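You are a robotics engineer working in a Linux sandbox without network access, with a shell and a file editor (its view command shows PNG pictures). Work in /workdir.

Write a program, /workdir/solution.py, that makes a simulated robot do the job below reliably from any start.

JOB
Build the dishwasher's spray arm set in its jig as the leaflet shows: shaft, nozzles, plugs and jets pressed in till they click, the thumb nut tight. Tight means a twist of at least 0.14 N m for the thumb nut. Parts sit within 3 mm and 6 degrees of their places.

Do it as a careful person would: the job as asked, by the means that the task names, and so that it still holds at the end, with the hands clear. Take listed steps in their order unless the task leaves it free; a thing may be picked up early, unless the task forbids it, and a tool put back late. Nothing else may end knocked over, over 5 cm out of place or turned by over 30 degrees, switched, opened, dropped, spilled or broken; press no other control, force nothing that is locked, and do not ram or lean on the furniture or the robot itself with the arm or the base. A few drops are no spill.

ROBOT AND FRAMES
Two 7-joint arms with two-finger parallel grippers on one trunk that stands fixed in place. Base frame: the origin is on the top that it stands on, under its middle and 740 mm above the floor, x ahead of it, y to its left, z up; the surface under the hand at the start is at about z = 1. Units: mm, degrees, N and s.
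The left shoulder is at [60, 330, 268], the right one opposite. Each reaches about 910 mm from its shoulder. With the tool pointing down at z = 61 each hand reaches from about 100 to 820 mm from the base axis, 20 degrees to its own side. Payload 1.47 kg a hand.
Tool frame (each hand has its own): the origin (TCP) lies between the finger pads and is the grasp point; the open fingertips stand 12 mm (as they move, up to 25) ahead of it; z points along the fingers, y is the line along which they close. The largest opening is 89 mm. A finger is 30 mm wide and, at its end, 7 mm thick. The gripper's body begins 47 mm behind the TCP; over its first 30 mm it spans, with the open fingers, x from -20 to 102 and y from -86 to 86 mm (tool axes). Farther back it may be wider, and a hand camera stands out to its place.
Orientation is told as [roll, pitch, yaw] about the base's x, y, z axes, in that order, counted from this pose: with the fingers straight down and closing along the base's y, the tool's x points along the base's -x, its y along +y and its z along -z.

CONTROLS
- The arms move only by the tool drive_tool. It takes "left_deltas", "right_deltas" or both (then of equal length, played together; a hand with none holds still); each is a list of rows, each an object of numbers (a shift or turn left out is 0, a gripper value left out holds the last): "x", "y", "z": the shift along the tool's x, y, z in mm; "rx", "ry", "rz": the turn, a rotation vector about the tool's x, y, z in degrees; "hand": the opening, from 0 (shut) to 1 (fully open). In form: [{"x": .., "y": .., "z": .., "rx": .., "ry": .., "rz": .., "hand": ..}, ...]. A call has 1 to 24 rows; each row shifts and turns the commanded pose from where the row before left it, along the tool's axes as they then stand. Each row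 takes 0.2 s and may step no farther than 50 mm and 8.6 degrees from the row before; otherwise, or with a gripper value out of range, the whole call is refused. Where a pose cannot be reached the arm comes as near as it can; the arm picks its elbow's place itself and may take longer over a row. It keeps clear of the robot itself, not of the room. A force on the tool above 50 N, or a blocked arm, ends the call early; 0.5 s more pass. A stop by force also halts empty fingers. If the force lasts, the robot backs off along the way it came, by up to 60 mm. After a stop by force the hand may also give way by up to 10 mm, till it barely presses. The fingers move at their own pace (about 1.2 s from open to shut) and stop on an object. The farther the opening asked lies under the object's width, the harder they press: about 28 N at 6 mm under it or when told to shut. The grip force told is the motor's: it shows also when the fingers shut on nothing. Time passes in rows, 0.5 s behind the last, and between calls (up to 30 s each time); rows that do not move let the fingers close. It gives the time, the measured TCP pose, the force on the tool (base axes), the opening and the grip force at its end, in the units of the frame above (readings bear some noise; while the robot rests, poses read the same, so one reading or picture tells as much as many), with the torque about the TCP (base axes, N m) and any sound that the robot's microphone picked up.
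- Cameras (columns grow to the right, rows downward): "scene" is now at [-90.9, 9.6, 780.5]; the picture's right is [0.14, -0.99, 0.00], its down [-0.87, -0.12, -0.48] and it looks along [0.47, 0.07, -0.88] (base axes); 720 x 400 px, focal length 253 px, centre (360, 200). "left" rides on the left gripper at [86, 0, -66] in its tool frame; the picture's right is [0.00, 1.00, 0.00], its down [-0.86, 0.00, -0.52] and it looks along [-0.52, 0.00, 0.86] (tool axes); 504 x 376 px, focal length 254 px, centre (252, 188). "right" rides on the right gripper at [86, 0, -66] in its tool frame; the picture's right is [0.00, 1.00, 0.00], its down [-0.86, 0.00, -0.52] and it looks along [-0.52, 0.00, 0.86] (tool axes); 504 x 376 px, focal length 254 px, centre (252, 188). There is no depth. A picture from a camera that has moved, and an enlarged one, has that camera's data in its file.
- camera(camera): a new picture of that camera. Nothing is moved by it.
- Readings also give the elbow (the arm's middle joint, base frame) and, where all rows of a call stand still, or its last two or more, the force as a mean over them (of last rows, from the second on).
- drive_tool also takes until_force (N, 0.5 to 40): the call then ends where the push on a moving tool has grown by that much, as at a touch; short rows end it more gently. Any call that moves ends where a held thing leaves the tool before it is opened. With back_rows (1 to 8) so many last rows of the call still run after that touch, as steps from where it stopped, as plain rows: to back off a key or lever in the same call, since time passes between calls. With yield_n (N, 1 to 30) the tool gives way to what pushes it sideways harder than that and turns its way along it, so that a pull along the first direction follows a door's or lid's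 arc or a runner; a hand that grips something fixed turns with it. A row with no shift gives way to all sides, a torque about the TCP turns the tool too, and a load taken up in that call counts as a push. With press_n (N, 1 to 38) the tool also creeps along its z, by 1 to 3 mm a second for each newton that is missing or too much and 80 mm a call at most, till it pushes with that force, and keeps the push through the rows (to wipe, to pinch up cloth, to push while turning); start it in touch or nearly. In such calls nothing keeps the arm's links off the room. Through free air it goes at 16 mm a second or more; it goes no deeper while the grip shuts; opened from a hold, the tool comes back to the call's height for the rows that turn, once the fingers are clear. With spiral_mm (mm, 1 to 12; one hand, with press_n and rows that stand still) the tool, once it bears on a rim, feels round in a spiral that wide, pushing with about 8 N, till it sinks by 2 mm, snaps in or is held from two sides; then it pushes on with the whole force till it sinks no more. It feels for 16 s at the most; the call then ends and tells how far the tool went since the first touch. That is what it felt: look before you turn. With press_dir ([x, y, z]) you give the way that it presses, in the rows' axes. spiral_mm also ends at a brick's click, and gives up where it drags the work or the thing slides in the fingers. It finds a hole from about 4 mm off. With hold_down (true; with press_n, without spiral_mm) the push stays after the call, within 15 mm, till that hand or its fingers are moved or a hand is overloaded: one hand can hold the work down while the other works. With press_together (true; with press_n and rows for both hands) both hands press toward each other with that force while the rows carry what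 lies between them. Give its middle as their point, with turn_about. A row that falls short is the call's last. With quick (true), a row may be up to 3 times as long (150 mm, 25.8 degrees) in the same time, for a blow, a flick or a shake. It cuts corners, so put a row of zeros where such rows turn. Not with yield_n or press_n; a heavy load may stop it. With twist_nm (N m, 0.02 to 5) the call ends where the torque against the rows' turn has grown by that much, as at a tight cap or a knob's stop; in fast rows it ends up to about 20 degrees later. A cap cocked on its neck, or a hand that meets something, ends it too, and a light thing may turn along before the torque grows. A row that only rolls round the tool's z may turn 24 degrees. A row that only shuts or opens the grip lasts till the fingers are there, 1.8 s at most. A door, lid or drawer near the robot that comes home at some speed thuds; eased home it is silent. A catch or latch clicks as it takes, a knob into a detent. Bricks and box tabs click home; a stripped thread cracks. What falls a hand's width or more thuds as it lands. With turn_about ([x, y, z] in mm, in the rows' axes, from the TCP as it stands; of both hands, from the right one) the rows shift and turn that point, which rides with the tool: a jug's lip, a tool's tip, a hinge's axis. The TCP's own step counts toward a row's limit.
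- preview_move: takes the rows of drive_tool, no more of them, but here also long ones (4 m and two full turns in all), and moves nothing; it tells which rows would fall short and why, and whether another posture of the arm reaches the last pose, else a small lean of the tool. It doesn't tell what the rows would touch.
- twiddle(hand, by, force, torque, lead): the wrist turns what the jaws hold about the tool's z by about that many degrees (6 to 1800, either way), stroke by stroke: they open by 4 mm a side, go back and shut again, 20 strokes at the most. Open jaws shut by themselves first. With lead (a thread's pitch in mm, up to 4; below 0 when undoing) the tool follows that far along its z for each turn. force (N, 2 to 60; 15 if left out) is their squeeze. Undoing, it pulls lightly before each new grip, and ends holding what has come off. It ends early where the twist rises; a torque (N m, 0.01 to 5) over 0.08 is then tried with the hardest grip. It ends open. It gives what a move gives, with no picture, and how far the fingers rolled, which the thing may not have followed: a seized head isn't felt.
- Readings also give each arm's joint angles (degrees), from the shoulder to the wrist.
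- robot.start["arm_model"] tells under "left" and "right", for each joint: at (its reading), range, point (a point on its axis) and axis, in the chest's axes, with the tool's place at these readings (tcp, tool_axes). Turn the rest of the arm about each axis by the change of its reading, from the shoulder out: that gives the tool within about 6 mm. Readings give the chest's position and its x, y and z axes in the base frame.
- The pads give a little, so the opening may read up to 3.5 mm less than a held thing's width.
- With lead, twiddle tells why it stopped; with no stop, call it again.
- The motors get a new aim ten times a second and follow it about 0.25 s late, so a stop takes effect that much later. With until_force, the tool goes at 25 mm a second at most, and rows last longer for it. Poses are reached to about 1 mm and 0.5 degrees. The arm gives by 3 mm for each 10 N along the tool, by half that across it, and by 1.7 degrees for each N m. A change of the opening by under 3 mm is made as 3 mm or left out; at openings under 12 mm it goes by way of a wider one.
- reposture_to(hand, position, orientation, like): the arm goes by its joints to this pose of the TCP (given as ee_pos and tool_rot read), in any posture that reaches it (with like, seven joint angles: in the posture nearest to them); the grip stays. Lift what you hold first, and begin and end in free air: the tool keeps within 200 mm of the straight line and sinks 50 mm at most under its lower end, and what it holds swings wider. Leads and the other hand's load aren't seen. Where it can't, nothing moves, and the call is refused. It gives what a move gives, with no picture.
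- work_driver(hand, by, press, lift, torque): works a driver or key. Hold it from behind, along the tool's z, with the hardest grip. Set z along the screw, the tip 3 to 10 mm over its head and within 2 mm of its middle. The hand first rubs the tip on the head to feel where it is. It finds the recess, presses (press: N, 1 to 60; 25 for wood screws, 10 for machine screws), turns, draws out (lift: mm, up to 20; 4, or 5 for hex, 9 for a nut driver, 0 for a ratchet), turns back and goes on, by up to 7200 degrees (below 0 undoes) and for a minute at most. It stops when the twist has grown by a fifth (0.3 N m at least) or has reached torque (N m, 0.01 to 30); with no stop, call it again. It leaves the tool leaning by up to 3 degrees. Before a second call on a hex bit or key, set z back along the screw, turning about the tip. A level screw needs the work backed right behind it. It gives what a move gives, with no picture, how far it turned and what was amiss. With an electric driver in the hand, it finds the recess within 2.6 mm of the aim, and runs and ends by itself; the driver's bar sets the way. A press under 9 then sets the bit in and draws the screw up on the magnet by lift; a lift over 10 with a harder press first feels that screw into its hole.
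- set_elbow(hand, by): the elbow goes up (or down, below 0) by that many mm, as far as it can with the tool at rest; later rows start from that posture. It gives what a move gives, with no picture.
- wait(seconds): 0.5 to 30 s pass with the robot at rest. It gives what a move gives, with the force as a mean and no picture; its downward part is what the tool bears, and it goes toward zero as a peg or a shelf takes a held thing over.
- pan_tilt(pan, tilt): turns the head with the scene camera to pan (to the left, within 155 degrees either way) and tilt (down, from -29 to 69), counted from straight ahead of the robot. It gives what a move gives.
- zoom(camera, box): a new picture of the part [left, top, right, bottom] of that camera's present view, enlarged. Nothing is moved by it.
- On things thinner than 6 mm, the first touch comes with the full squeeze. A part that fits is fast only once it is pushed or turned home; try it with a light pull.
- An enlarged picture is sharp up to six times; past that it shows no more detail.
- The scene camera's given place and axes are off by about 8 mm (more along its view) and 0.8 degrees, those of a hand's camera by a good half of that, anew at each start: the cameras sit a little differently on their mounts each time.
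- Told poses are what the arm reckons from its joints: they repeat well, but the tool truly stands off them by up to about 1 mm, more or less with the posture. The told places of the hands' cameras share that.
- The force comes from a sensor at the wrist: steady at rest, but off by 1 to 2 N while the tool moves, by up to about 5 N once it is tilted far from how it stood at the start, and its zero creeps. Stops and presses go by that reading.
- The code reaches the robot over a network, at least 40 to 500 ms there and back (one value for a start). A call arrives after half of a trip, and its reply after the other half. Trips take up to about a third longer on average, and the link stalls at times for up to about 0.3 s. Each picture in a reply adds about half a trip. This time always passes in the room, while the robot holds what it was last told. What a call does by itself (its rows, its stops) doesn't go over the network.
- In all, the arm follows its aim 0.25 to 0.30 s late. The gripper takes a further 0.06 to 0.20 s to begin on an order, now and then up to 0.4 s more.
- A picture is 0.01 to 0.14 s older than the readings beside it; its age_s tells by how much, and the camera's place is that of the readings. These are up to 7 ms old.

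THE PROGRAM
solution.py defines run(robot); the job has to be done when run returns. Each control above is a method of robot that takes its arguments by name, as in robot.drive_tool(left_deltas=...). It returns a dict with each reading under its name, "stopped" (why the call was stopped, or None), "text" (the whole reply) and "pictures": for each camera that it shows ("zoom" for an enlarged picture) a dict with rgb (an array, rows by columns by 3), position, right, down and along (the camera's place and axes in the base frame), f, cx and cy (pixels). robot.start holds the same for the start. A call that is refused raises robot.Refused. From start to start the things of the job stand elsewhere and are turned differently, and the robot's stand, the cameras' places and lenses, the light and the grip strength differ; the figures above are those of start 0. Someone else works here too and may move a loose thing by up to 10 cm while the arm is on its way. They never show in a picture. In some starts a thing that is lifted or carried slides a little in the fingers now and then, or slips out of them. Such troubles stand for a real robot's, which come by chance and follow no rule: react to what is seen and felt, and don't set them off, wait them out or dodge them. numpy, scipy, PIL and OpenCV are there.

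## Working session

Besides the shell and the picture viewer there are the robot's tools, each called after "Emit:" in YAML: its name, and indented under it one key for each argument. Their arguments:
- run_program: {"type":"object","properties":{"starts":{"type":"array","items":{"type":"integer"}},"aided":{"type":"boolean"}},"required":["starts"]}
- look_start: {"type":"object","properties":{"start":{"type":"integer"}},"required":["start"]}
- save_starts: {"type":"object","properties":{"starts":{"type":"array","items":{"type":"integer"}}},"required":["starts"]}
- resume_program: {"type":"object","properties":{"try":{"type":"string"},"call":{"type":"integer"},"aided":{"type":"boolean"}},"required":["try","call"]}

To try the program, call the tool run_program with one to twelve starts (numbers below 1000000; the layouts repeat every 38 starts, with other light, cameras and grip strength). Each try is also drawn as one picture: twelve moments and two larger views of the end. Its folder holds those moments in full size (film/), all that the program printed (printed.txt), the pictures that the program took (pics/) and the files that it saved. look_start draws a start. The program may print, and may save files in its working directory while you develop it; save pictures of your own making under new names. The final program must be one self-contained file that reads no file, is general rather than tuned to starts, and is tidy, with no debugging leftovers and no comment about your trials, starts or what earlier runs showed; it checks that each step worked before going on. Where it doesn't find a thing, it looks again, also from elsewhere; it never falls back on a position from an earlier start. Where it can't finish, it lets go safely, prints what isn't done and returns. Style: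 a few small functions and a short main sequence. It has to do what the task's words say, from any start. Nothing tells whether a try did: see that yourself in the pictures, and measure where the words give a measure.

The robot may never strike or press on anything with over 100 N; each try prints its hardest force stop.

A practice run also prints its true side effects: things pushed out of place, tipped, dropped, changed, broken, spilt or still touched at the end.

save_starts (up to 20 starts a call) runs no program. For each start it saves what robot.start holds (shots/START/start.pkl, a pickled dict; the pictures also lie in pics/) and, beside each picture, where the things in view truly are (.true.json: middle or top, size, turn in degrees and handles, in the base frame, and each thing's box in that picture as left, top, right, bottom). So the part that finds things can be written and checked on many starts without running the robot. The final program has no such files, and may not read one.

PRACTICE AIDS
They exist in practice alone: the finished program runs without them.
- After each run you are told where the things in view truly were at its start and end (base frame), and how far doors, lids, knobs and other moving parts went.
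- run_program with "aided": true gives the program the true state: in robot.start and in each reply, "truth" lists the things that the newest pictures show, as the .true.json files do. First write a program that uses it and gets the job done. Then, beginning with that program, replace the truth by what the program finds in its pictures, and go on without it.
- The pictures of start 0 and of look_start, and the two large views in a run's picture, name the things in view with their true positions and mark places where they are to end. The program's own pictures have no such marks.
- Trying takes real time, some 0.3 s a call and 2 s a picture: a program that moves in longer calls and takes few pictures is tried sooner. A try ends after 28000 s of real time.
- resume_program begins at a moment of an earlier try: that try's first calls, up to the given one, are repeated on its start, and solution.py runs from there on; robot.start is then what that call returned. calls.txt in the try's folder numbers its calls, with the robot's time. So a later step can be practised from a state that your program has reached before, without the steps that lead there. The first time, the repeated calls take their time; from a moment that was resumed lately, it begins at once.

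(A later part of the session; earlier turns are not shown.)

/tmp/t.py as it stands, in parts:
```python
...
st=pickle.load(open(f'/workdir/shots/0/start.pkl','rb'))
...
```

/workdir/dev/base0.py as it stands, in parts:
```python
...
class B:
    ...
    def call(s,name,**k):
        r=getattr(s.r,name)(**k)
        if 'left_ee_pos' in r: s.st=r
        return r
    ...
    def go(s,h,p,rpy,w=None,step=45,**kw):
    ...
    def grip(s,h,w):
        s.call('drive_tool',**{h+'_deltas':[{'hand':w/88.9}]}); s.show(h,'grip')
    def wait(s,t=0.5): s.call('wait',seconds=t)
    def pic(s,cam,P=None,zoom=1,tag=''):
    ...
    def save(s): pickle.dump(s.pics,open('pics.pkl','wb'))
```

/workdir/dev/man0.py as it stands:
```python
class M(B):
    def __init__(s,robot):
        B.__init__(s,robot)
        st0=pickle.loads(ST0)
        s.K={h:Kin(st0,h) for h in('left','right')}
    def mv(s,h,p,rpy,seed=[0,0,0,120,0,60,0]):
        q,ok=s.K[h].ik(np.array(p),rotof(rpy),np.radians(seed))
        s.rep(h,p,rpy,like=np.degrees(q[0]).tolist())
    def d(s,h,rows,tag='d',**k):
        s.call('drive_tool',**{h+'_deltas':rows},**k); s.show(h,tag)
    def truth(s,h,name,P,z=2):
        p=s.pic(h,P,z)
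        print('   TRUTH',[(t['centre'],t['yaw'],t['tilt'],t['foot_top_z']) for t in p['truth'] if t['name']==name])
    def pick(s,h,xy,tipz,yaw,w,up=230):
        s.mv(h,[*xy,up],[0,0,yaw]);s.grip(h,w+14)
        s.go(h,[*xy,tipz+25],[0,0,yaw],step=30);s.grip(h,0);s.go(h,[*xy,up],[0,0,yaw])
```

View /tmp/m.png

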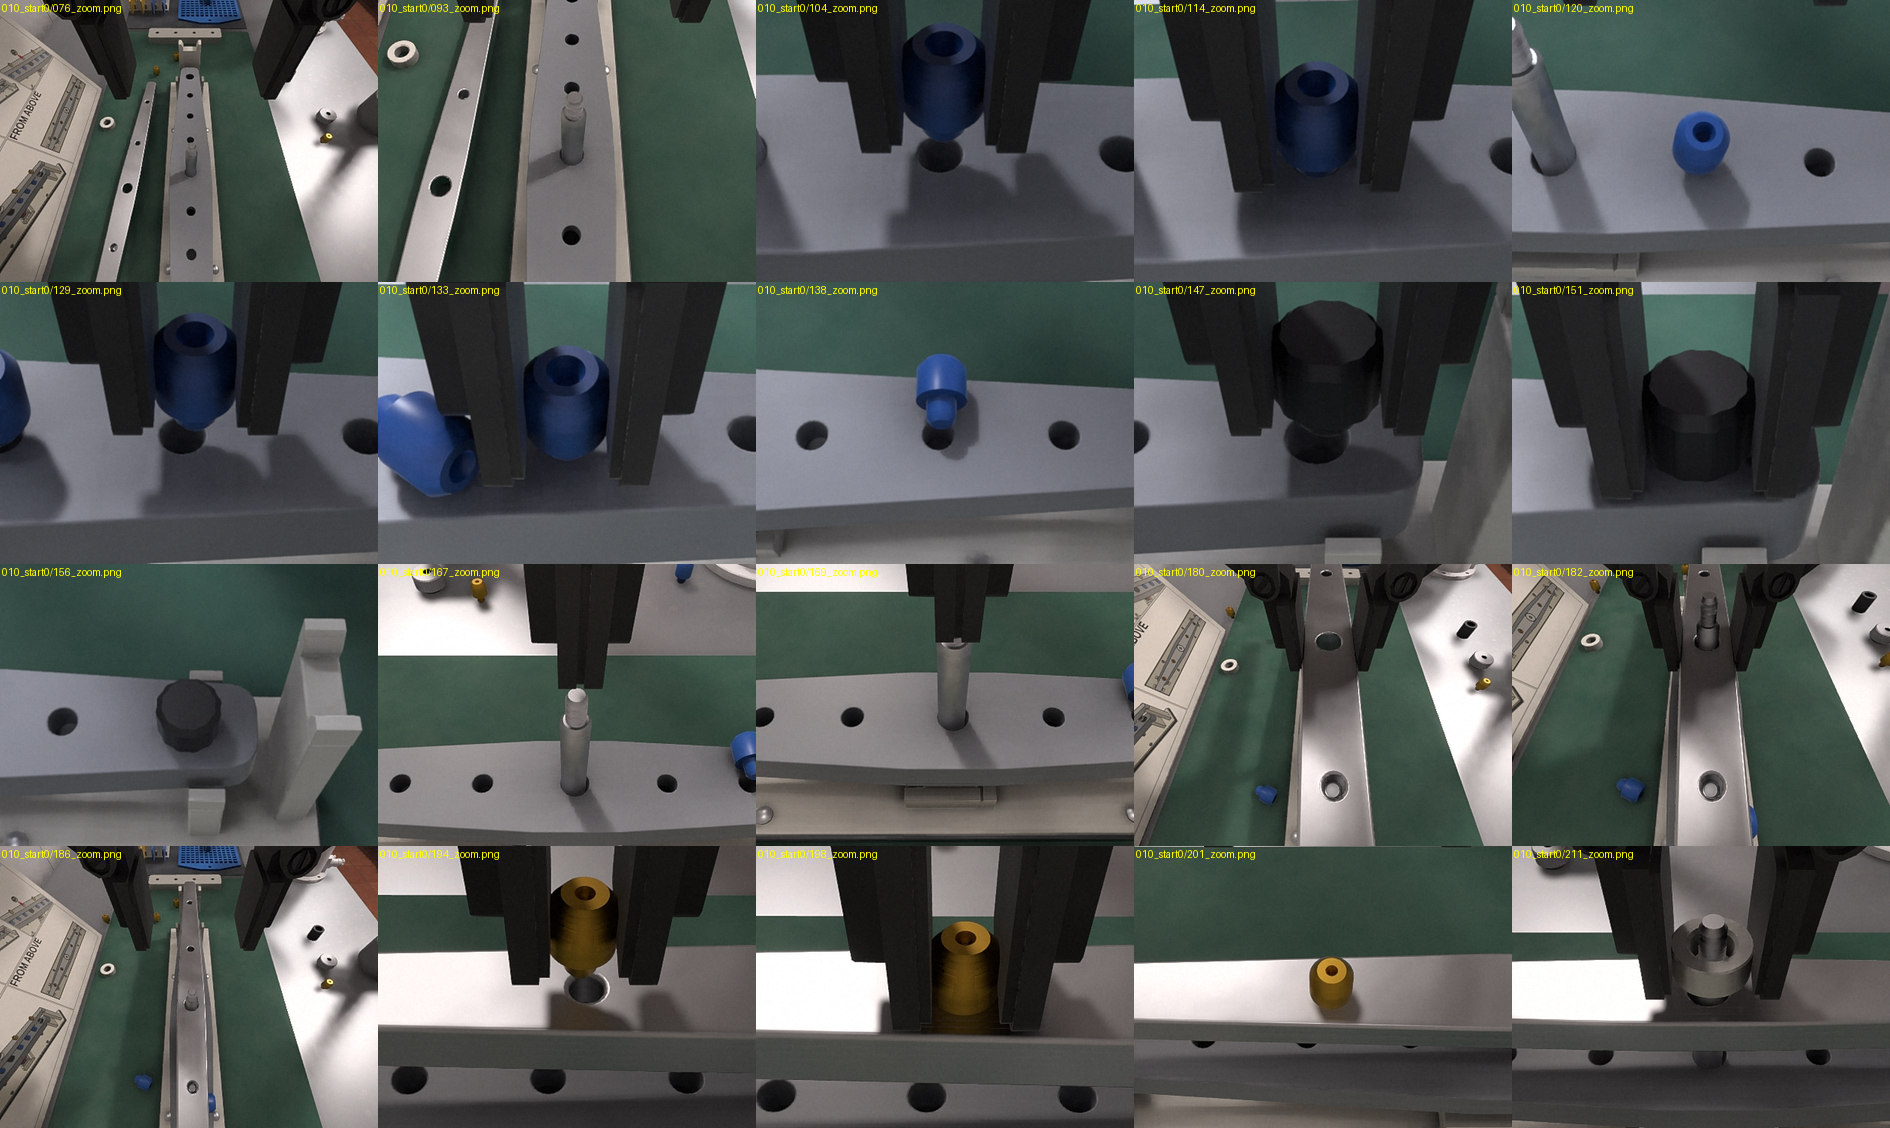

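```bash
cd /workdir; sed -n 76,88p runs/010_start0/calls.txt
cat dev/base0.py dev/kin0.py dev/st0.py dev/man0.py > solution.py; cat >> solution.py <<'E'
def run(robot):
    b=M(robot); t0=time.time(); h='right'; J=[369.8,130]
    b.wait()
    b.grip(h,0);b.go(h,[*J,139+25+1],[0,0,270])
    b.d(h,[{'z':0}]*4,'press',press_n=26)
    b.d(h,[{'z':-30}]*2,'up')
    b.mv(h,[350,-250,250],[0,0,180])
    h='left';name='wash nozzle'
    H=np.array([370,176.])
    b.pick(h,[303,355],12,180,16,200)
    b.mv(h,[*H,200],[0,0,180]);b.wait();b.d(h,[{'z':30}]*3);b.wait();b.truth(h,name,[*H,80],3)
    cmd=np.array([0,0.])
    def probe(o,**k):
        nonlocal cmd
        d=np.array(o)-cmd;cmd=np.array(o)
        z=b.st[h+'_ee_pos'][2]
        b.call('drive_tool',left_deltas=[{'z':z-110},{'x':-d[0],'y':d[1]}])
        b.call('drive_tool',left_deltas=[{'z':1.}]*8,until_force=2.5,**k)
        s=b.st;print('probe',o,np.array(s[h+'_ee_pos'])-[*H,107],s[h+'_force'],s[h+'_tool_rot'],bool(s['stopped']),s['time_s'])
    for o in ([0,0],[-.5,0],[-1,0],[-1.5,0],[-2,0],[.5,0],[1,0],[1.5,0],[0,.5],[0,1],[0,1.5],[0,-.5],[0,-1],[0,-1.5]): probe(o)
    probe([2,0]);b.truth(h,name,[*H,80],3)
    b.d(h,[{'z':0}]*3,'spiral',press_n=26,spiral_mm=3);b.truth(h,name,[*H,80],3)
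    b.d(h,[{'z':0}]*4,'press',press_n=26);b.truth(h,name,[*H,80],3)
    b.grip(h,30);b.d(h,[{'z':-30}]*3,'up');b.truth(h,name,[*H,80],3)
    H=np.array([370,256.]);cmd=np.array([0,0.])
    b.pick(h,[305,521],12,180,16,200)
    b.mv(h,[*H,200],[0,0,180]);b.wait();b.d(h,[{'z':30}]*3);b.wait()
    probe([1.2,0])
    b.d(h,[{'z':.7}]*10,'yield',yield_n=1,until_force=8);b.truth(h,name,[*H,80],3)
    b.d(h,[{'z':0}]*3,'spiral',press_n=26,spiral_mm=2);b.truth(h,name,[*H,80],3)
    b.save();print(time.time()-t0)
E
```

```text
76 141.2 s drive_tool
77 143.4 s drive_tool
78 145.1 s drive_tool
79 146.8 s drive_tool
80 149.2 s reposture_to
81 151.3 s drive_tool
82 151.6 s zoom
83 153.7 s drive_tool
84 154.7 s drive_tool
85 155.8 s drive_tool
86 156.9 s drive_tool
87 158.0 s drive_tool
88 159.1 s drive_tool
```

Emit:
resume_program:
  try: "009_start0"
  call: 59
  aided: true

```text
start 0: the program ran to its end; ended at 240 s after 69 calls; force stops 0; side effects: arm nozzle is still touched; picture: runs/011_start0/film.png
truly, at the start (base frame, mm): seal ring middle [529.0, -311.0, 6.0], turned 58.0 degrees; bearing bush middle [518.0, 10.0, 7.0], turned 95.0 degrees; bearing bush middle [251.0, -132.0, 7.0], turned 85.0 degrees; spacer sleeve middle [159.0, -113.0, 12.0], turned -77.0 degrees; wash arm middle [274.0, 103.0, 12.0], turned -88.0 degrees; rinse arm middle [461.0, 132.0, 10.0], turned -94.0 degrees; arm shaft middle [494.0, -186.0, 64.0], turned 48.0 degrees; flush plug middle [498.0, 498.0, 13.0], turned -82.0 degrees; flush plug middle [541.0, 553.0, 13.0], turned 170.0 degrees; wash nozzle middle [303.0, 355.0, 13.0], turned -81.0 degrees; wash nozzle middle [518.0, 351.0, 13.0], turned 98.0 degrees; wash nozzle middle [305.0, 521.0,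 13.0], turned -53.0 degrees; wash nozzle middle [603.0, 411.0, 11.0], turned 142.0 degrees; rinse jet middle [440.0, -124.0, 13.0], turned 57.0 degrees; rinse jet middle [399.0, -172.0, 13.0], turned -16.0 degrees; rinse jet middle [548.0, -122.0, 11.0], turned 82.0 degrees
truly, at the end (base frame, mm): bearing bush middle [518.0, 10.0, 7.0], turned 95.0 degrees; spacer sleeve middle [159.0, -113.0, 12.0], turned -77.0 degrees; wash arm middle [370.0, 131.0, 62.0], turned -90.0 degrees; rinse arm middle [461.0, 132.0, 10.0], turned -94.0 degrees; arm shaft middle [370.0, 130.0, 76.0], turned 1.0 degrees; wash nozzle middle [385.0, 176.0, 80.0], turned -82.0 degrees; wash nozzle middle [107.0, 242.0, 11.0], turned -116.0 degrees; wash nozzle middle [231.0, 411.0, 13.0], turned -54.0 degrees; wash nozzle middle [371.0, 256.0, 75.0], turned -54.0 degrees; rinse jet middle [440.0, -124.0, 13.0], turned 57.0 degrees; rinse jet middle [399.0, -172.0, 13.0], turned -16.0 degrees; rinse jet middle [138.0, 46.0, 11.0], turned 108.0 degrees; thumb nut middle [117.0, -4.0, 9.0], turned -114.0 degrees; spray arm jig middle [370.0, 130.0, 55.0], turned -90.0 degrees; nozzle holder middle [379.0, 450.0, 10.0], turned -90.0 degrees; jet holder middle [380.0, -262.0, 10.0], turned -90.0 degrees
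 [2.0, 24.0]), ([305.0, 521.0, 13.0], -53.0, 0, [2.0, 24.0])]
spiral 204.5 l [370.9, 176.9, 104.7] [1.9, 1.3, -179.3] F [-0.5, 0.5, 2.9] w 15.7 28.2 ['the left tool went since the first touch: [1.6, 1.1, -1.5]', 'stopped in row 3 (left hand): it sank and bears again, or is held from two sides; the commanded pose is now the measured one']
   TRUTH [([371.0, 176.0, 81.0], -79.0, 12, [69.0, 94.0]), ([107.0, 242.0, 11.0], -116.0, 0, [0.0, 22.0]), ([231.0, 411.0, 13.0], -54.0, 0, [2.0, 24.0]), ([305.0, 521.0, 13.0], -53.0, 0, [2.0, 24.0])]
press 206.8 l [373.2, 176.0, 102.4] [2.1, 1.7, -179.3] F [-6.4, 4.0, 24.6] w 15.7 27.7 
   TRUTH [([373.0, 175.0, 80.0], -78.0, 16, [67.0, 93.0]), ([107.0, 242.0, 11.0], -116.0, 0, [0.0, 22.0]), ([231.0, 411.0, 13.0], -54.0, 0, [2.0, 24.0]), ([305.0, 521.0, 13.0], -53.0, 0, [2.0, 24.0])]
grip 209.7 l [373.2, 177.3, 103.6] [2.4, 1.7, -179.2] F [-0.2, 3.1, 1.7] w 29.1 0.0 
up 211.1 l [368.6, 179.8, 182.1] [1.9, 1.5, -179.1] F [-0.4, -0.4, 0.2] w 29.7 0.0 
   TRUTH [([385.0, 176.0, 80.0], -82.0, 90, [70.0, 90.0]), ([107.0, 242.0, 11.0], -116.0, 0, [0.0, 22.0]), ([231.0, 411.0, 13.0], -54.0, 0, [2.0, 24.0]), ([305.0, 521.0, 13.0], -53.0, 0, [2.0, 24.0])]
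grip 216.3 l [305.0, 521.4, 199.9] [0.0, -0.1, -179.8] F [-0.2, 0.1, -0.1] w 29.7 0.1 
grip 220.1 l [304.5, 520.7, 37.6] [0.1, 0.1, 179.7] F [0.2, -0.3, -0.2] w 15.7 27.9 
d 228.1 l [370.3, 255.6, 110.6] [-0.1, 0.0, 179.7] F [-0.1, 0.0, 0.0] w 15.7 28.0 
probe [1.2, 0] [-0.5 -0.1  0.4] [-0.4, -1.0, 0.6] [0.0, 0.0, 179.7] True 232.5
yield 235.4 l [369.0, 255.8, 105.3] [0.1, 0.2, 179.7] F [-0.7, -0.1, 2.4] w 15.7 28.3 ["stopped in row 10 (left hand): the force on the tool changed by as much as was asked; the commanded pose now lies on the row's line, as far along as the tool got"]
   TRUTH [([384.0, 176.0, 80.0], -82.0, 90, [69.0, 90.0]), ([107.0, 242.0, 11.0], -116.0, 0, [0.0, 22.0]), ([231.0, 411.0, 13.0], -54.0, 0, [2.0, 24.0]), ([370.0, 256.0, 81.0], -54.0, 0, [70.0, 92.0])]
spiral 239.8 l [369.7, 255.7, 97.5] [0.0, 0.6, 179.7] F [-1.4, 0.3, 2.7] w 15.7 27.9 ['the left tool went since the first touch: [0.5, 0.0, -7.6]', 'heard: snap', 'stopped in row 3 (left hand): it sank and bears again, or is held from two sides; the commanded pose is now the measured one']
   TRUTH [([385.0, 176.0, 80.0], -82.0, 90, [69.0, 90.0]), ([107.0, 242.0, 11.0], -116.0, 0, [0.0, 22.0]), ([231.0, 411.0, 13.0], -54.0, 0, [2.0, 24.0]), ([371.0, 256.0, 75.0], -54.0, 1, [64.0, 86.0])]
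181.06322193145752
```

```bash
cd /workdir; d=$(ls -d runs/*|tail -1); cat $d/printed.txt | head -22 | cut -c1-230
```

```text
grip 121.1 r [369.1, 129.6, 229.9] [0.0, 0.0, -90.1] F [-0.1, -0.1, 0.4] w 0.0 15.9 
press 124.1 r [371.0, 132.8, 161.7] [0.5, 0.4, -90.1] F [-3.8, -5.6, 24.1] w 0.0 22.4 ['heard: snap']
up 125.4 r [369.3, 129.4, 205.5] [0.0, 0.4, -90.1] F [0.0, -0.3, 0.2] w 0.0 15.5 
grip 131.4 l [302.9, 354.7, 199.7] [-0.1, 0.1, 179.8] F [-0.2, 0.1, 0.1] w 30.0 0.0 
grip 135.2 l [302.8, 354.6, 37.5] [-0.1, 0.0, -179.8] F [-0.2, 0.2, 0.1] w 15.7 27.8 
d 142.9 l [369.8, 176.2, 110.1] [-0.1, 0.0, -180.0] F [-0.2, -0.1, 0.3] w 15.7 28.0 
   TRUTH [([370.0, 177.0, 86.0], -81.0, 0, [75.0, 97.0]), ([107.0, 242.0, 11.0], -116.0, 0, [0.0, 22.0]), ([231.0, 411.0, 13.0], -54.0, 0, [2.0, 24.0]), ([305.0, 521.0, 13.0], -53.0, 0, [2.0, 24.0])]
probe [0, 0] [-0.2 -0.1  0.5] [0.3, 0.0, 0.1] [-0.1, 0.0, -180.0] True 147.9
probe [-0.5, 0] [ 0.5 -0.2  0.3] [-2.9, -0.2, 1.6] [-0.1, -0.1, -180.0] True 150.8
probe [-1, 0] [0.8 0.  0.2] [0.0, 0.2, 0.5] [-0.1, 0.0, -180.0] True 153.9
probe [-1.5, 0] [ 1.3 -0.3  0.2] [-1.0, -0.4, 0.4] [-0.1, -0.1, -180.0] True 157.1
probe [-2, 0] [ 1.9 -0.2  0. ] [-0.5, -0.1, 0.4] [-0.1, 0.0, -180.0] True 160.3
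probe [0.5, 0] [-0.3  0.1 -0.8] [0.0, -0.2, 0.4] [-0.1, 0.0, -180.0] True 163.6
probe [1, 0] [-0.2  0.  -0.6] [-0.2, 0.3, 0.6] [-0.1, 0.0, -180.0] True 166.9
probe [1.5, 0] [-1.4  0.  -0.6] [0.1, -0.1, 0.7] [-0.1, 0.0, -180.0] True 170.2
probe [0, 0.5] [ 0.   0.  -0.5] [0.0, 0.1, 0.9] [-0.1, 0.0, -180.0] True 173.6
probe [0, 1] [ 0.7 -1.5 -1.2] [-0.2, 0.0, 0.5] [-0.1, 0.0, -180.0] True 177.2
probe [0, 1.5] [ 0.3 -1.4 -1. ] [-0.1, 0.1, 0.9] [-0.1, 0.0, -180.0] True 180.7
probe [0, -0.5] [ 0.3 -0.3 -0.5] [-0.1, -0.4, 0.8] [-0.1, 0.0, -180.0] True 184.2
probe [0, -1] [ 0.8 -0.3  0. ] [0.4, -0.9, 0.3] [-0.1, 0.0, -180.0] True 187.4
probe [0, -1.5] [ 0.   1.9 -0.1] [0.1, -0.7, 0.7] [-0.1, 0.0, -180.0] True 190.8
probe [2, 0] [-1.5  0.2 -0.5] [0.2, -0.1, 0.6] [-0.1, 0.0, -180.0] True 194.0
```

```bash
cd /workdir; sed -n 68,78p runs/011_start0/calls.txt
cat dev/base0.py dev/kin0.py dev/st0.py dev/man0.py > solution.py; cat >> solution.py <<'E'
def run(robot):
    b=M(robot); t0=time.time(); h='left';name='wash nozzle';H=[370,176]
    b.wait();cmd=np.array([370,176,110.]);b.pic(h,[370,176,74],6)
    F=np.zeros(3)
    for i in range(26):
        d=np.array([F[0]*.15,F[1]*.15,-.7]);cmd+=d
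        b.call('drive_tool',left_deltas=[{'x':d[0],'y':-d[1],'z':-d[2]}])
        s=b.st;F=np.array(s['left_force'])
        print(cmd,s['left_ee_pos'],s['left_tool_rot'],F,s['left_wrist_torque'],s.get('heard',''))
        if i==8: b.pic(h,[370,176,74],6)
        if F[2]>30: break
    print(s['left_joint angles'])
    b.truth(h,name,[*H,80],3)
    b.save();print(time.time()-t0)
E
```

```text
68 133.5 s drive_tool
69 135.2 s drive_tool
70 136.9 s drive_tool
71 139.3 s reposture_to
72 140.6 s wait
73 142.9 s drive_tool
74 144.3 s wait
75 144.6 s zoom
76 146.1 s drive_tool
77 147.9 s drive_tool
78 149.1 s drive_tool
```

Emit:
resume_program:
  try: "011_start0"
  call: 74
  aided: true

```text
start 0: the program ran to its end; ended at 174 s after 30 calls; force stops 0; side effects: arm nozzle is still touched; arm shaft is still touched; picture: runs/012_start0/film.png
truly, at the start (base frame, mm): seal ring middle [529.0, -311.0, 6.0], turned 58.0 degrees; bearing bush middle [518.0, 10.0, 7.0], turned 95.0 degrees; bearing bush middle [251.0, -132.0, 7.0], turned 85.0 degrees; spacer sleeve middle [159.0, -113.0, 12.0], turned -77.0 degrees; wash arm middle [274.0, 103.0, 12.0], turned -88.0 degrees; rinse arm middle [461.0, 132.0, 10.0], turned -94.0 degrees; arm shaft middle [494.0, -186.0, 64.0], turned 48.0 degrees; flush plug middle [498.0, 498.0, 13.0], turned -82.0 degrees; flush plug middle [541.0, 553.0, 13.0], turned 170.0 degrees; wash nozzle middle [303.0, 355.0, 13.0], turned -81.0 degrees; wash nozzle middle [518.0, 351.0, 13.0], turned 98.0 degrees; wash nozzle middle [305.0, 521.0, 13.0], turned -53.0 degrees; wash nozzle middle [603.0, 411.0, 11.0], turned 142.0 degrees; rinse jet middle [440.0, -124.0, 13.0], turned 57.0 degrees; rinse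 jet middle [399.0, -172.0, 13.0], turned -16.0 degrees; rinse jet middle [548.0, -122.0, 11.0], turned 82.0 degrees
truly, at the end (base frame, mm): bearing bush middle [518.0, 10.0, 7.0], turned 95.0 degrees; spacer sleeve middle [159.0, -113.0, 12.0], turned -77.0 degrees; wash arm middle [370.0, 130.0, 62.0], turned -90.0 degrees; rinse arm middle [461.0, 132.0, 10.0], turned -94.0 degrees; arm shaft middle [370.0, 130.0, 76.0], turned 1.0 degrees; wash nozzle middle [370.0, 175.0, 80.0], turned -81.0 degrees; wash nozzle middle [107.0, 242.0, 11.0], turned -116.0 degrees; wash nozzle middle [231.0, 411.0, 13.0], turned -54.0 degrees; wash nozzle middle [305.0, 521.0, 13.0], turned -53.0 degrees; rinse jet middle [440.0, -124.0, 13.0], turned 57.0 degrees; rinse jet middle [399.0, -172.0, 13.0], turned -16.0 degrees; rinse jet middle [138.0, 46.0, 11.0], turned 108.0 degrees; thumb nut middle [117.0, -4.0, 9.0], turned -114.0 degrees; spray arm jig middle [370.0, 130.0, 55.0], turned -90.0 degrees; jet holder middle [380.0, -262.0, 10.0], turned -90.0 degrees; leaflet middle [646.0, 130.0, 133.0], turned -90.0 degrees
[0.01, 0.02, 0.0] 
[370.06 175.91 106.5 ] [370.0, 175.5, 107.1] [-0.1, 0.0, 179.9] [ 0.7 -0.7  0.4] [0.03, 0.04, 0.0] 
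[370.17 175.81 105.8 ] [370.0, 175.5, 106.5] [-0.2, 0.0, 179.9] [0.2 0.  1.4] [0.0, 0.04, 0.0] 
[370.19 175.81 105.1 ] [370.0, 175.5, 106.1] [-0.2, 0.0, 179.9] [-0.3  0.1  2.5] [0.04, 0.06, 0.0] 
[370.15 175.82 104.4 ] [370.3, 175.4, 105.3] [-0.2, 0.0, 179.9] [-1.   0.1  3.9] [0.07, 0.05, 0.0] 
[370.   175.84 103.7 ] [370.3, 175.4, 105.3] [-0.2, 0.0, 179.9] [-0.9  0.4  3.9] [0.03, 0.05, 0.01] 
[369.87 175.9  103.  ] [370.3, 175.4, 105.2] [-0.2, -0.1, 179.9] [-1.6  0.4  5.2] [0.08, 0.08, 0.01] 
[369.62 175.96 102.3 ] [370.3, 175.3, 104.8] [-0.2, -0.1, 179.9] [-2.4  1.1  7.3] [0.05, 0.11, 0.01] 
[369.26 176.12 101.6 ] [370.0, 175.6, 104.8] [-0.1, 0.0, 179.9] [-2.8 -0.9  7.7] [0.0, 0.1, 0.0] 
[368.84 175.99 100.9 ] [369.9, 175.7, 104.6] [0.0, 0.1, 179.9] [-1.8 -0.1  9.1] [-0.03, 0.08, 0.03] 
[368.57 175.97 100.2 ] [369.9, 175.7, 104.6] [0.0, 0.1, 179.9] [-1.7 -0.2  9.1] [-0.02, 0.09, 0.02] 
[368.32 175.94  99.5 ] [370.0, 175.7, 104.6] [0.0, 0.1, 179.9] [-2.9  0.4 11.5] [-0.04, 0.11, 0.01] 
[367.88 176.    98.8 ] [369.9, 175.7, 104.5] [0.1, 0.2, -180.0] [-1.9  1.1 13.2] [-0.04, 0.11, 0.04] 
[367.6  176.17  98.1 ] [369.9, 175.7, 104.5] [0.1, 0.2, -180.0] [-1.9  1.2 13.3] [-0.06, 0.1, 0.05] 
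[367.31 176.35  97.4 ] [369.9, 175.6, 104.3] [0.3, 0.2, -180.0] [-2.9  1.7 15.4] [-0.2, 0.13, 0.03] 
[366.88 176.6   96.7 ] [370.0, 175.7, 104.2] [0.4, 0.3, -179.9] [-0.3 -0.2 14. ] [-0.22, 0.14, 0.08] 
[366.83 176.57  96.  ] [370.1, 175.7, 104.1] [0.5, 0.3, -179.9] [-1.3  0.2 16.4] [-0.22, 0.16, 0.07] 
[366.64 176.6   95.3 ] [370.1, 175.6, 104.1] [0.6, 0.3, -179.9] [-2.5  1.  19. ] [-0.28, 0.18, 0.07] 
[366.26 176.75  94.6 ] [370.1, 175.6, 104.0] [0.6, 0.3, -179.9] [-2.5  1.  18.7] [-0.31, 0.17, 0.07] 
[365.89 176.9   93.9 ] [370.0, 175.5, 103.9] [0.7, 0.4, -179.9] [-1.3  1.9 20.3] [-0.34, 0.18, 0.08] 
[365.69 177.19  93.2 ] [370.1, 175.6, 103.8] [0.8, 0.4, -179.9] [-2.   0.5 22.1] [-0.38, 0.22, 0.1] 
[365.39 177.26  92.5 ] [370.1, 175.5, 103.8] [0.9, 0.4, -179.9] [-2.1  0.2 22. ] [-0.37, 0.2, 0.1] 
[365.08 177.29  91.8 ] [370.1, 175.5, 103.7] [0.9, 0.4, -179.9] [-3.3  1.1 24.6] [-0.44, 0.24, 0.09] 
[11.6, -12.4, 15.0, 152.7, 6.2, 38.7, 21.6]
   TRUTH [([370.0, 175.0, 80.0], -81.0, 1, [68.0, 91.0]), ([107.0, 242.0, 11.0], -116.0, 0, [0.0, 22.0]), ([231.0, 411.0, 13.0], -54.0, 0, [2.0, 24.0]), ([305.0, 521.0, 13.0], -53.0, 0, [2.0, 24.0])]
61.25057888031006
```

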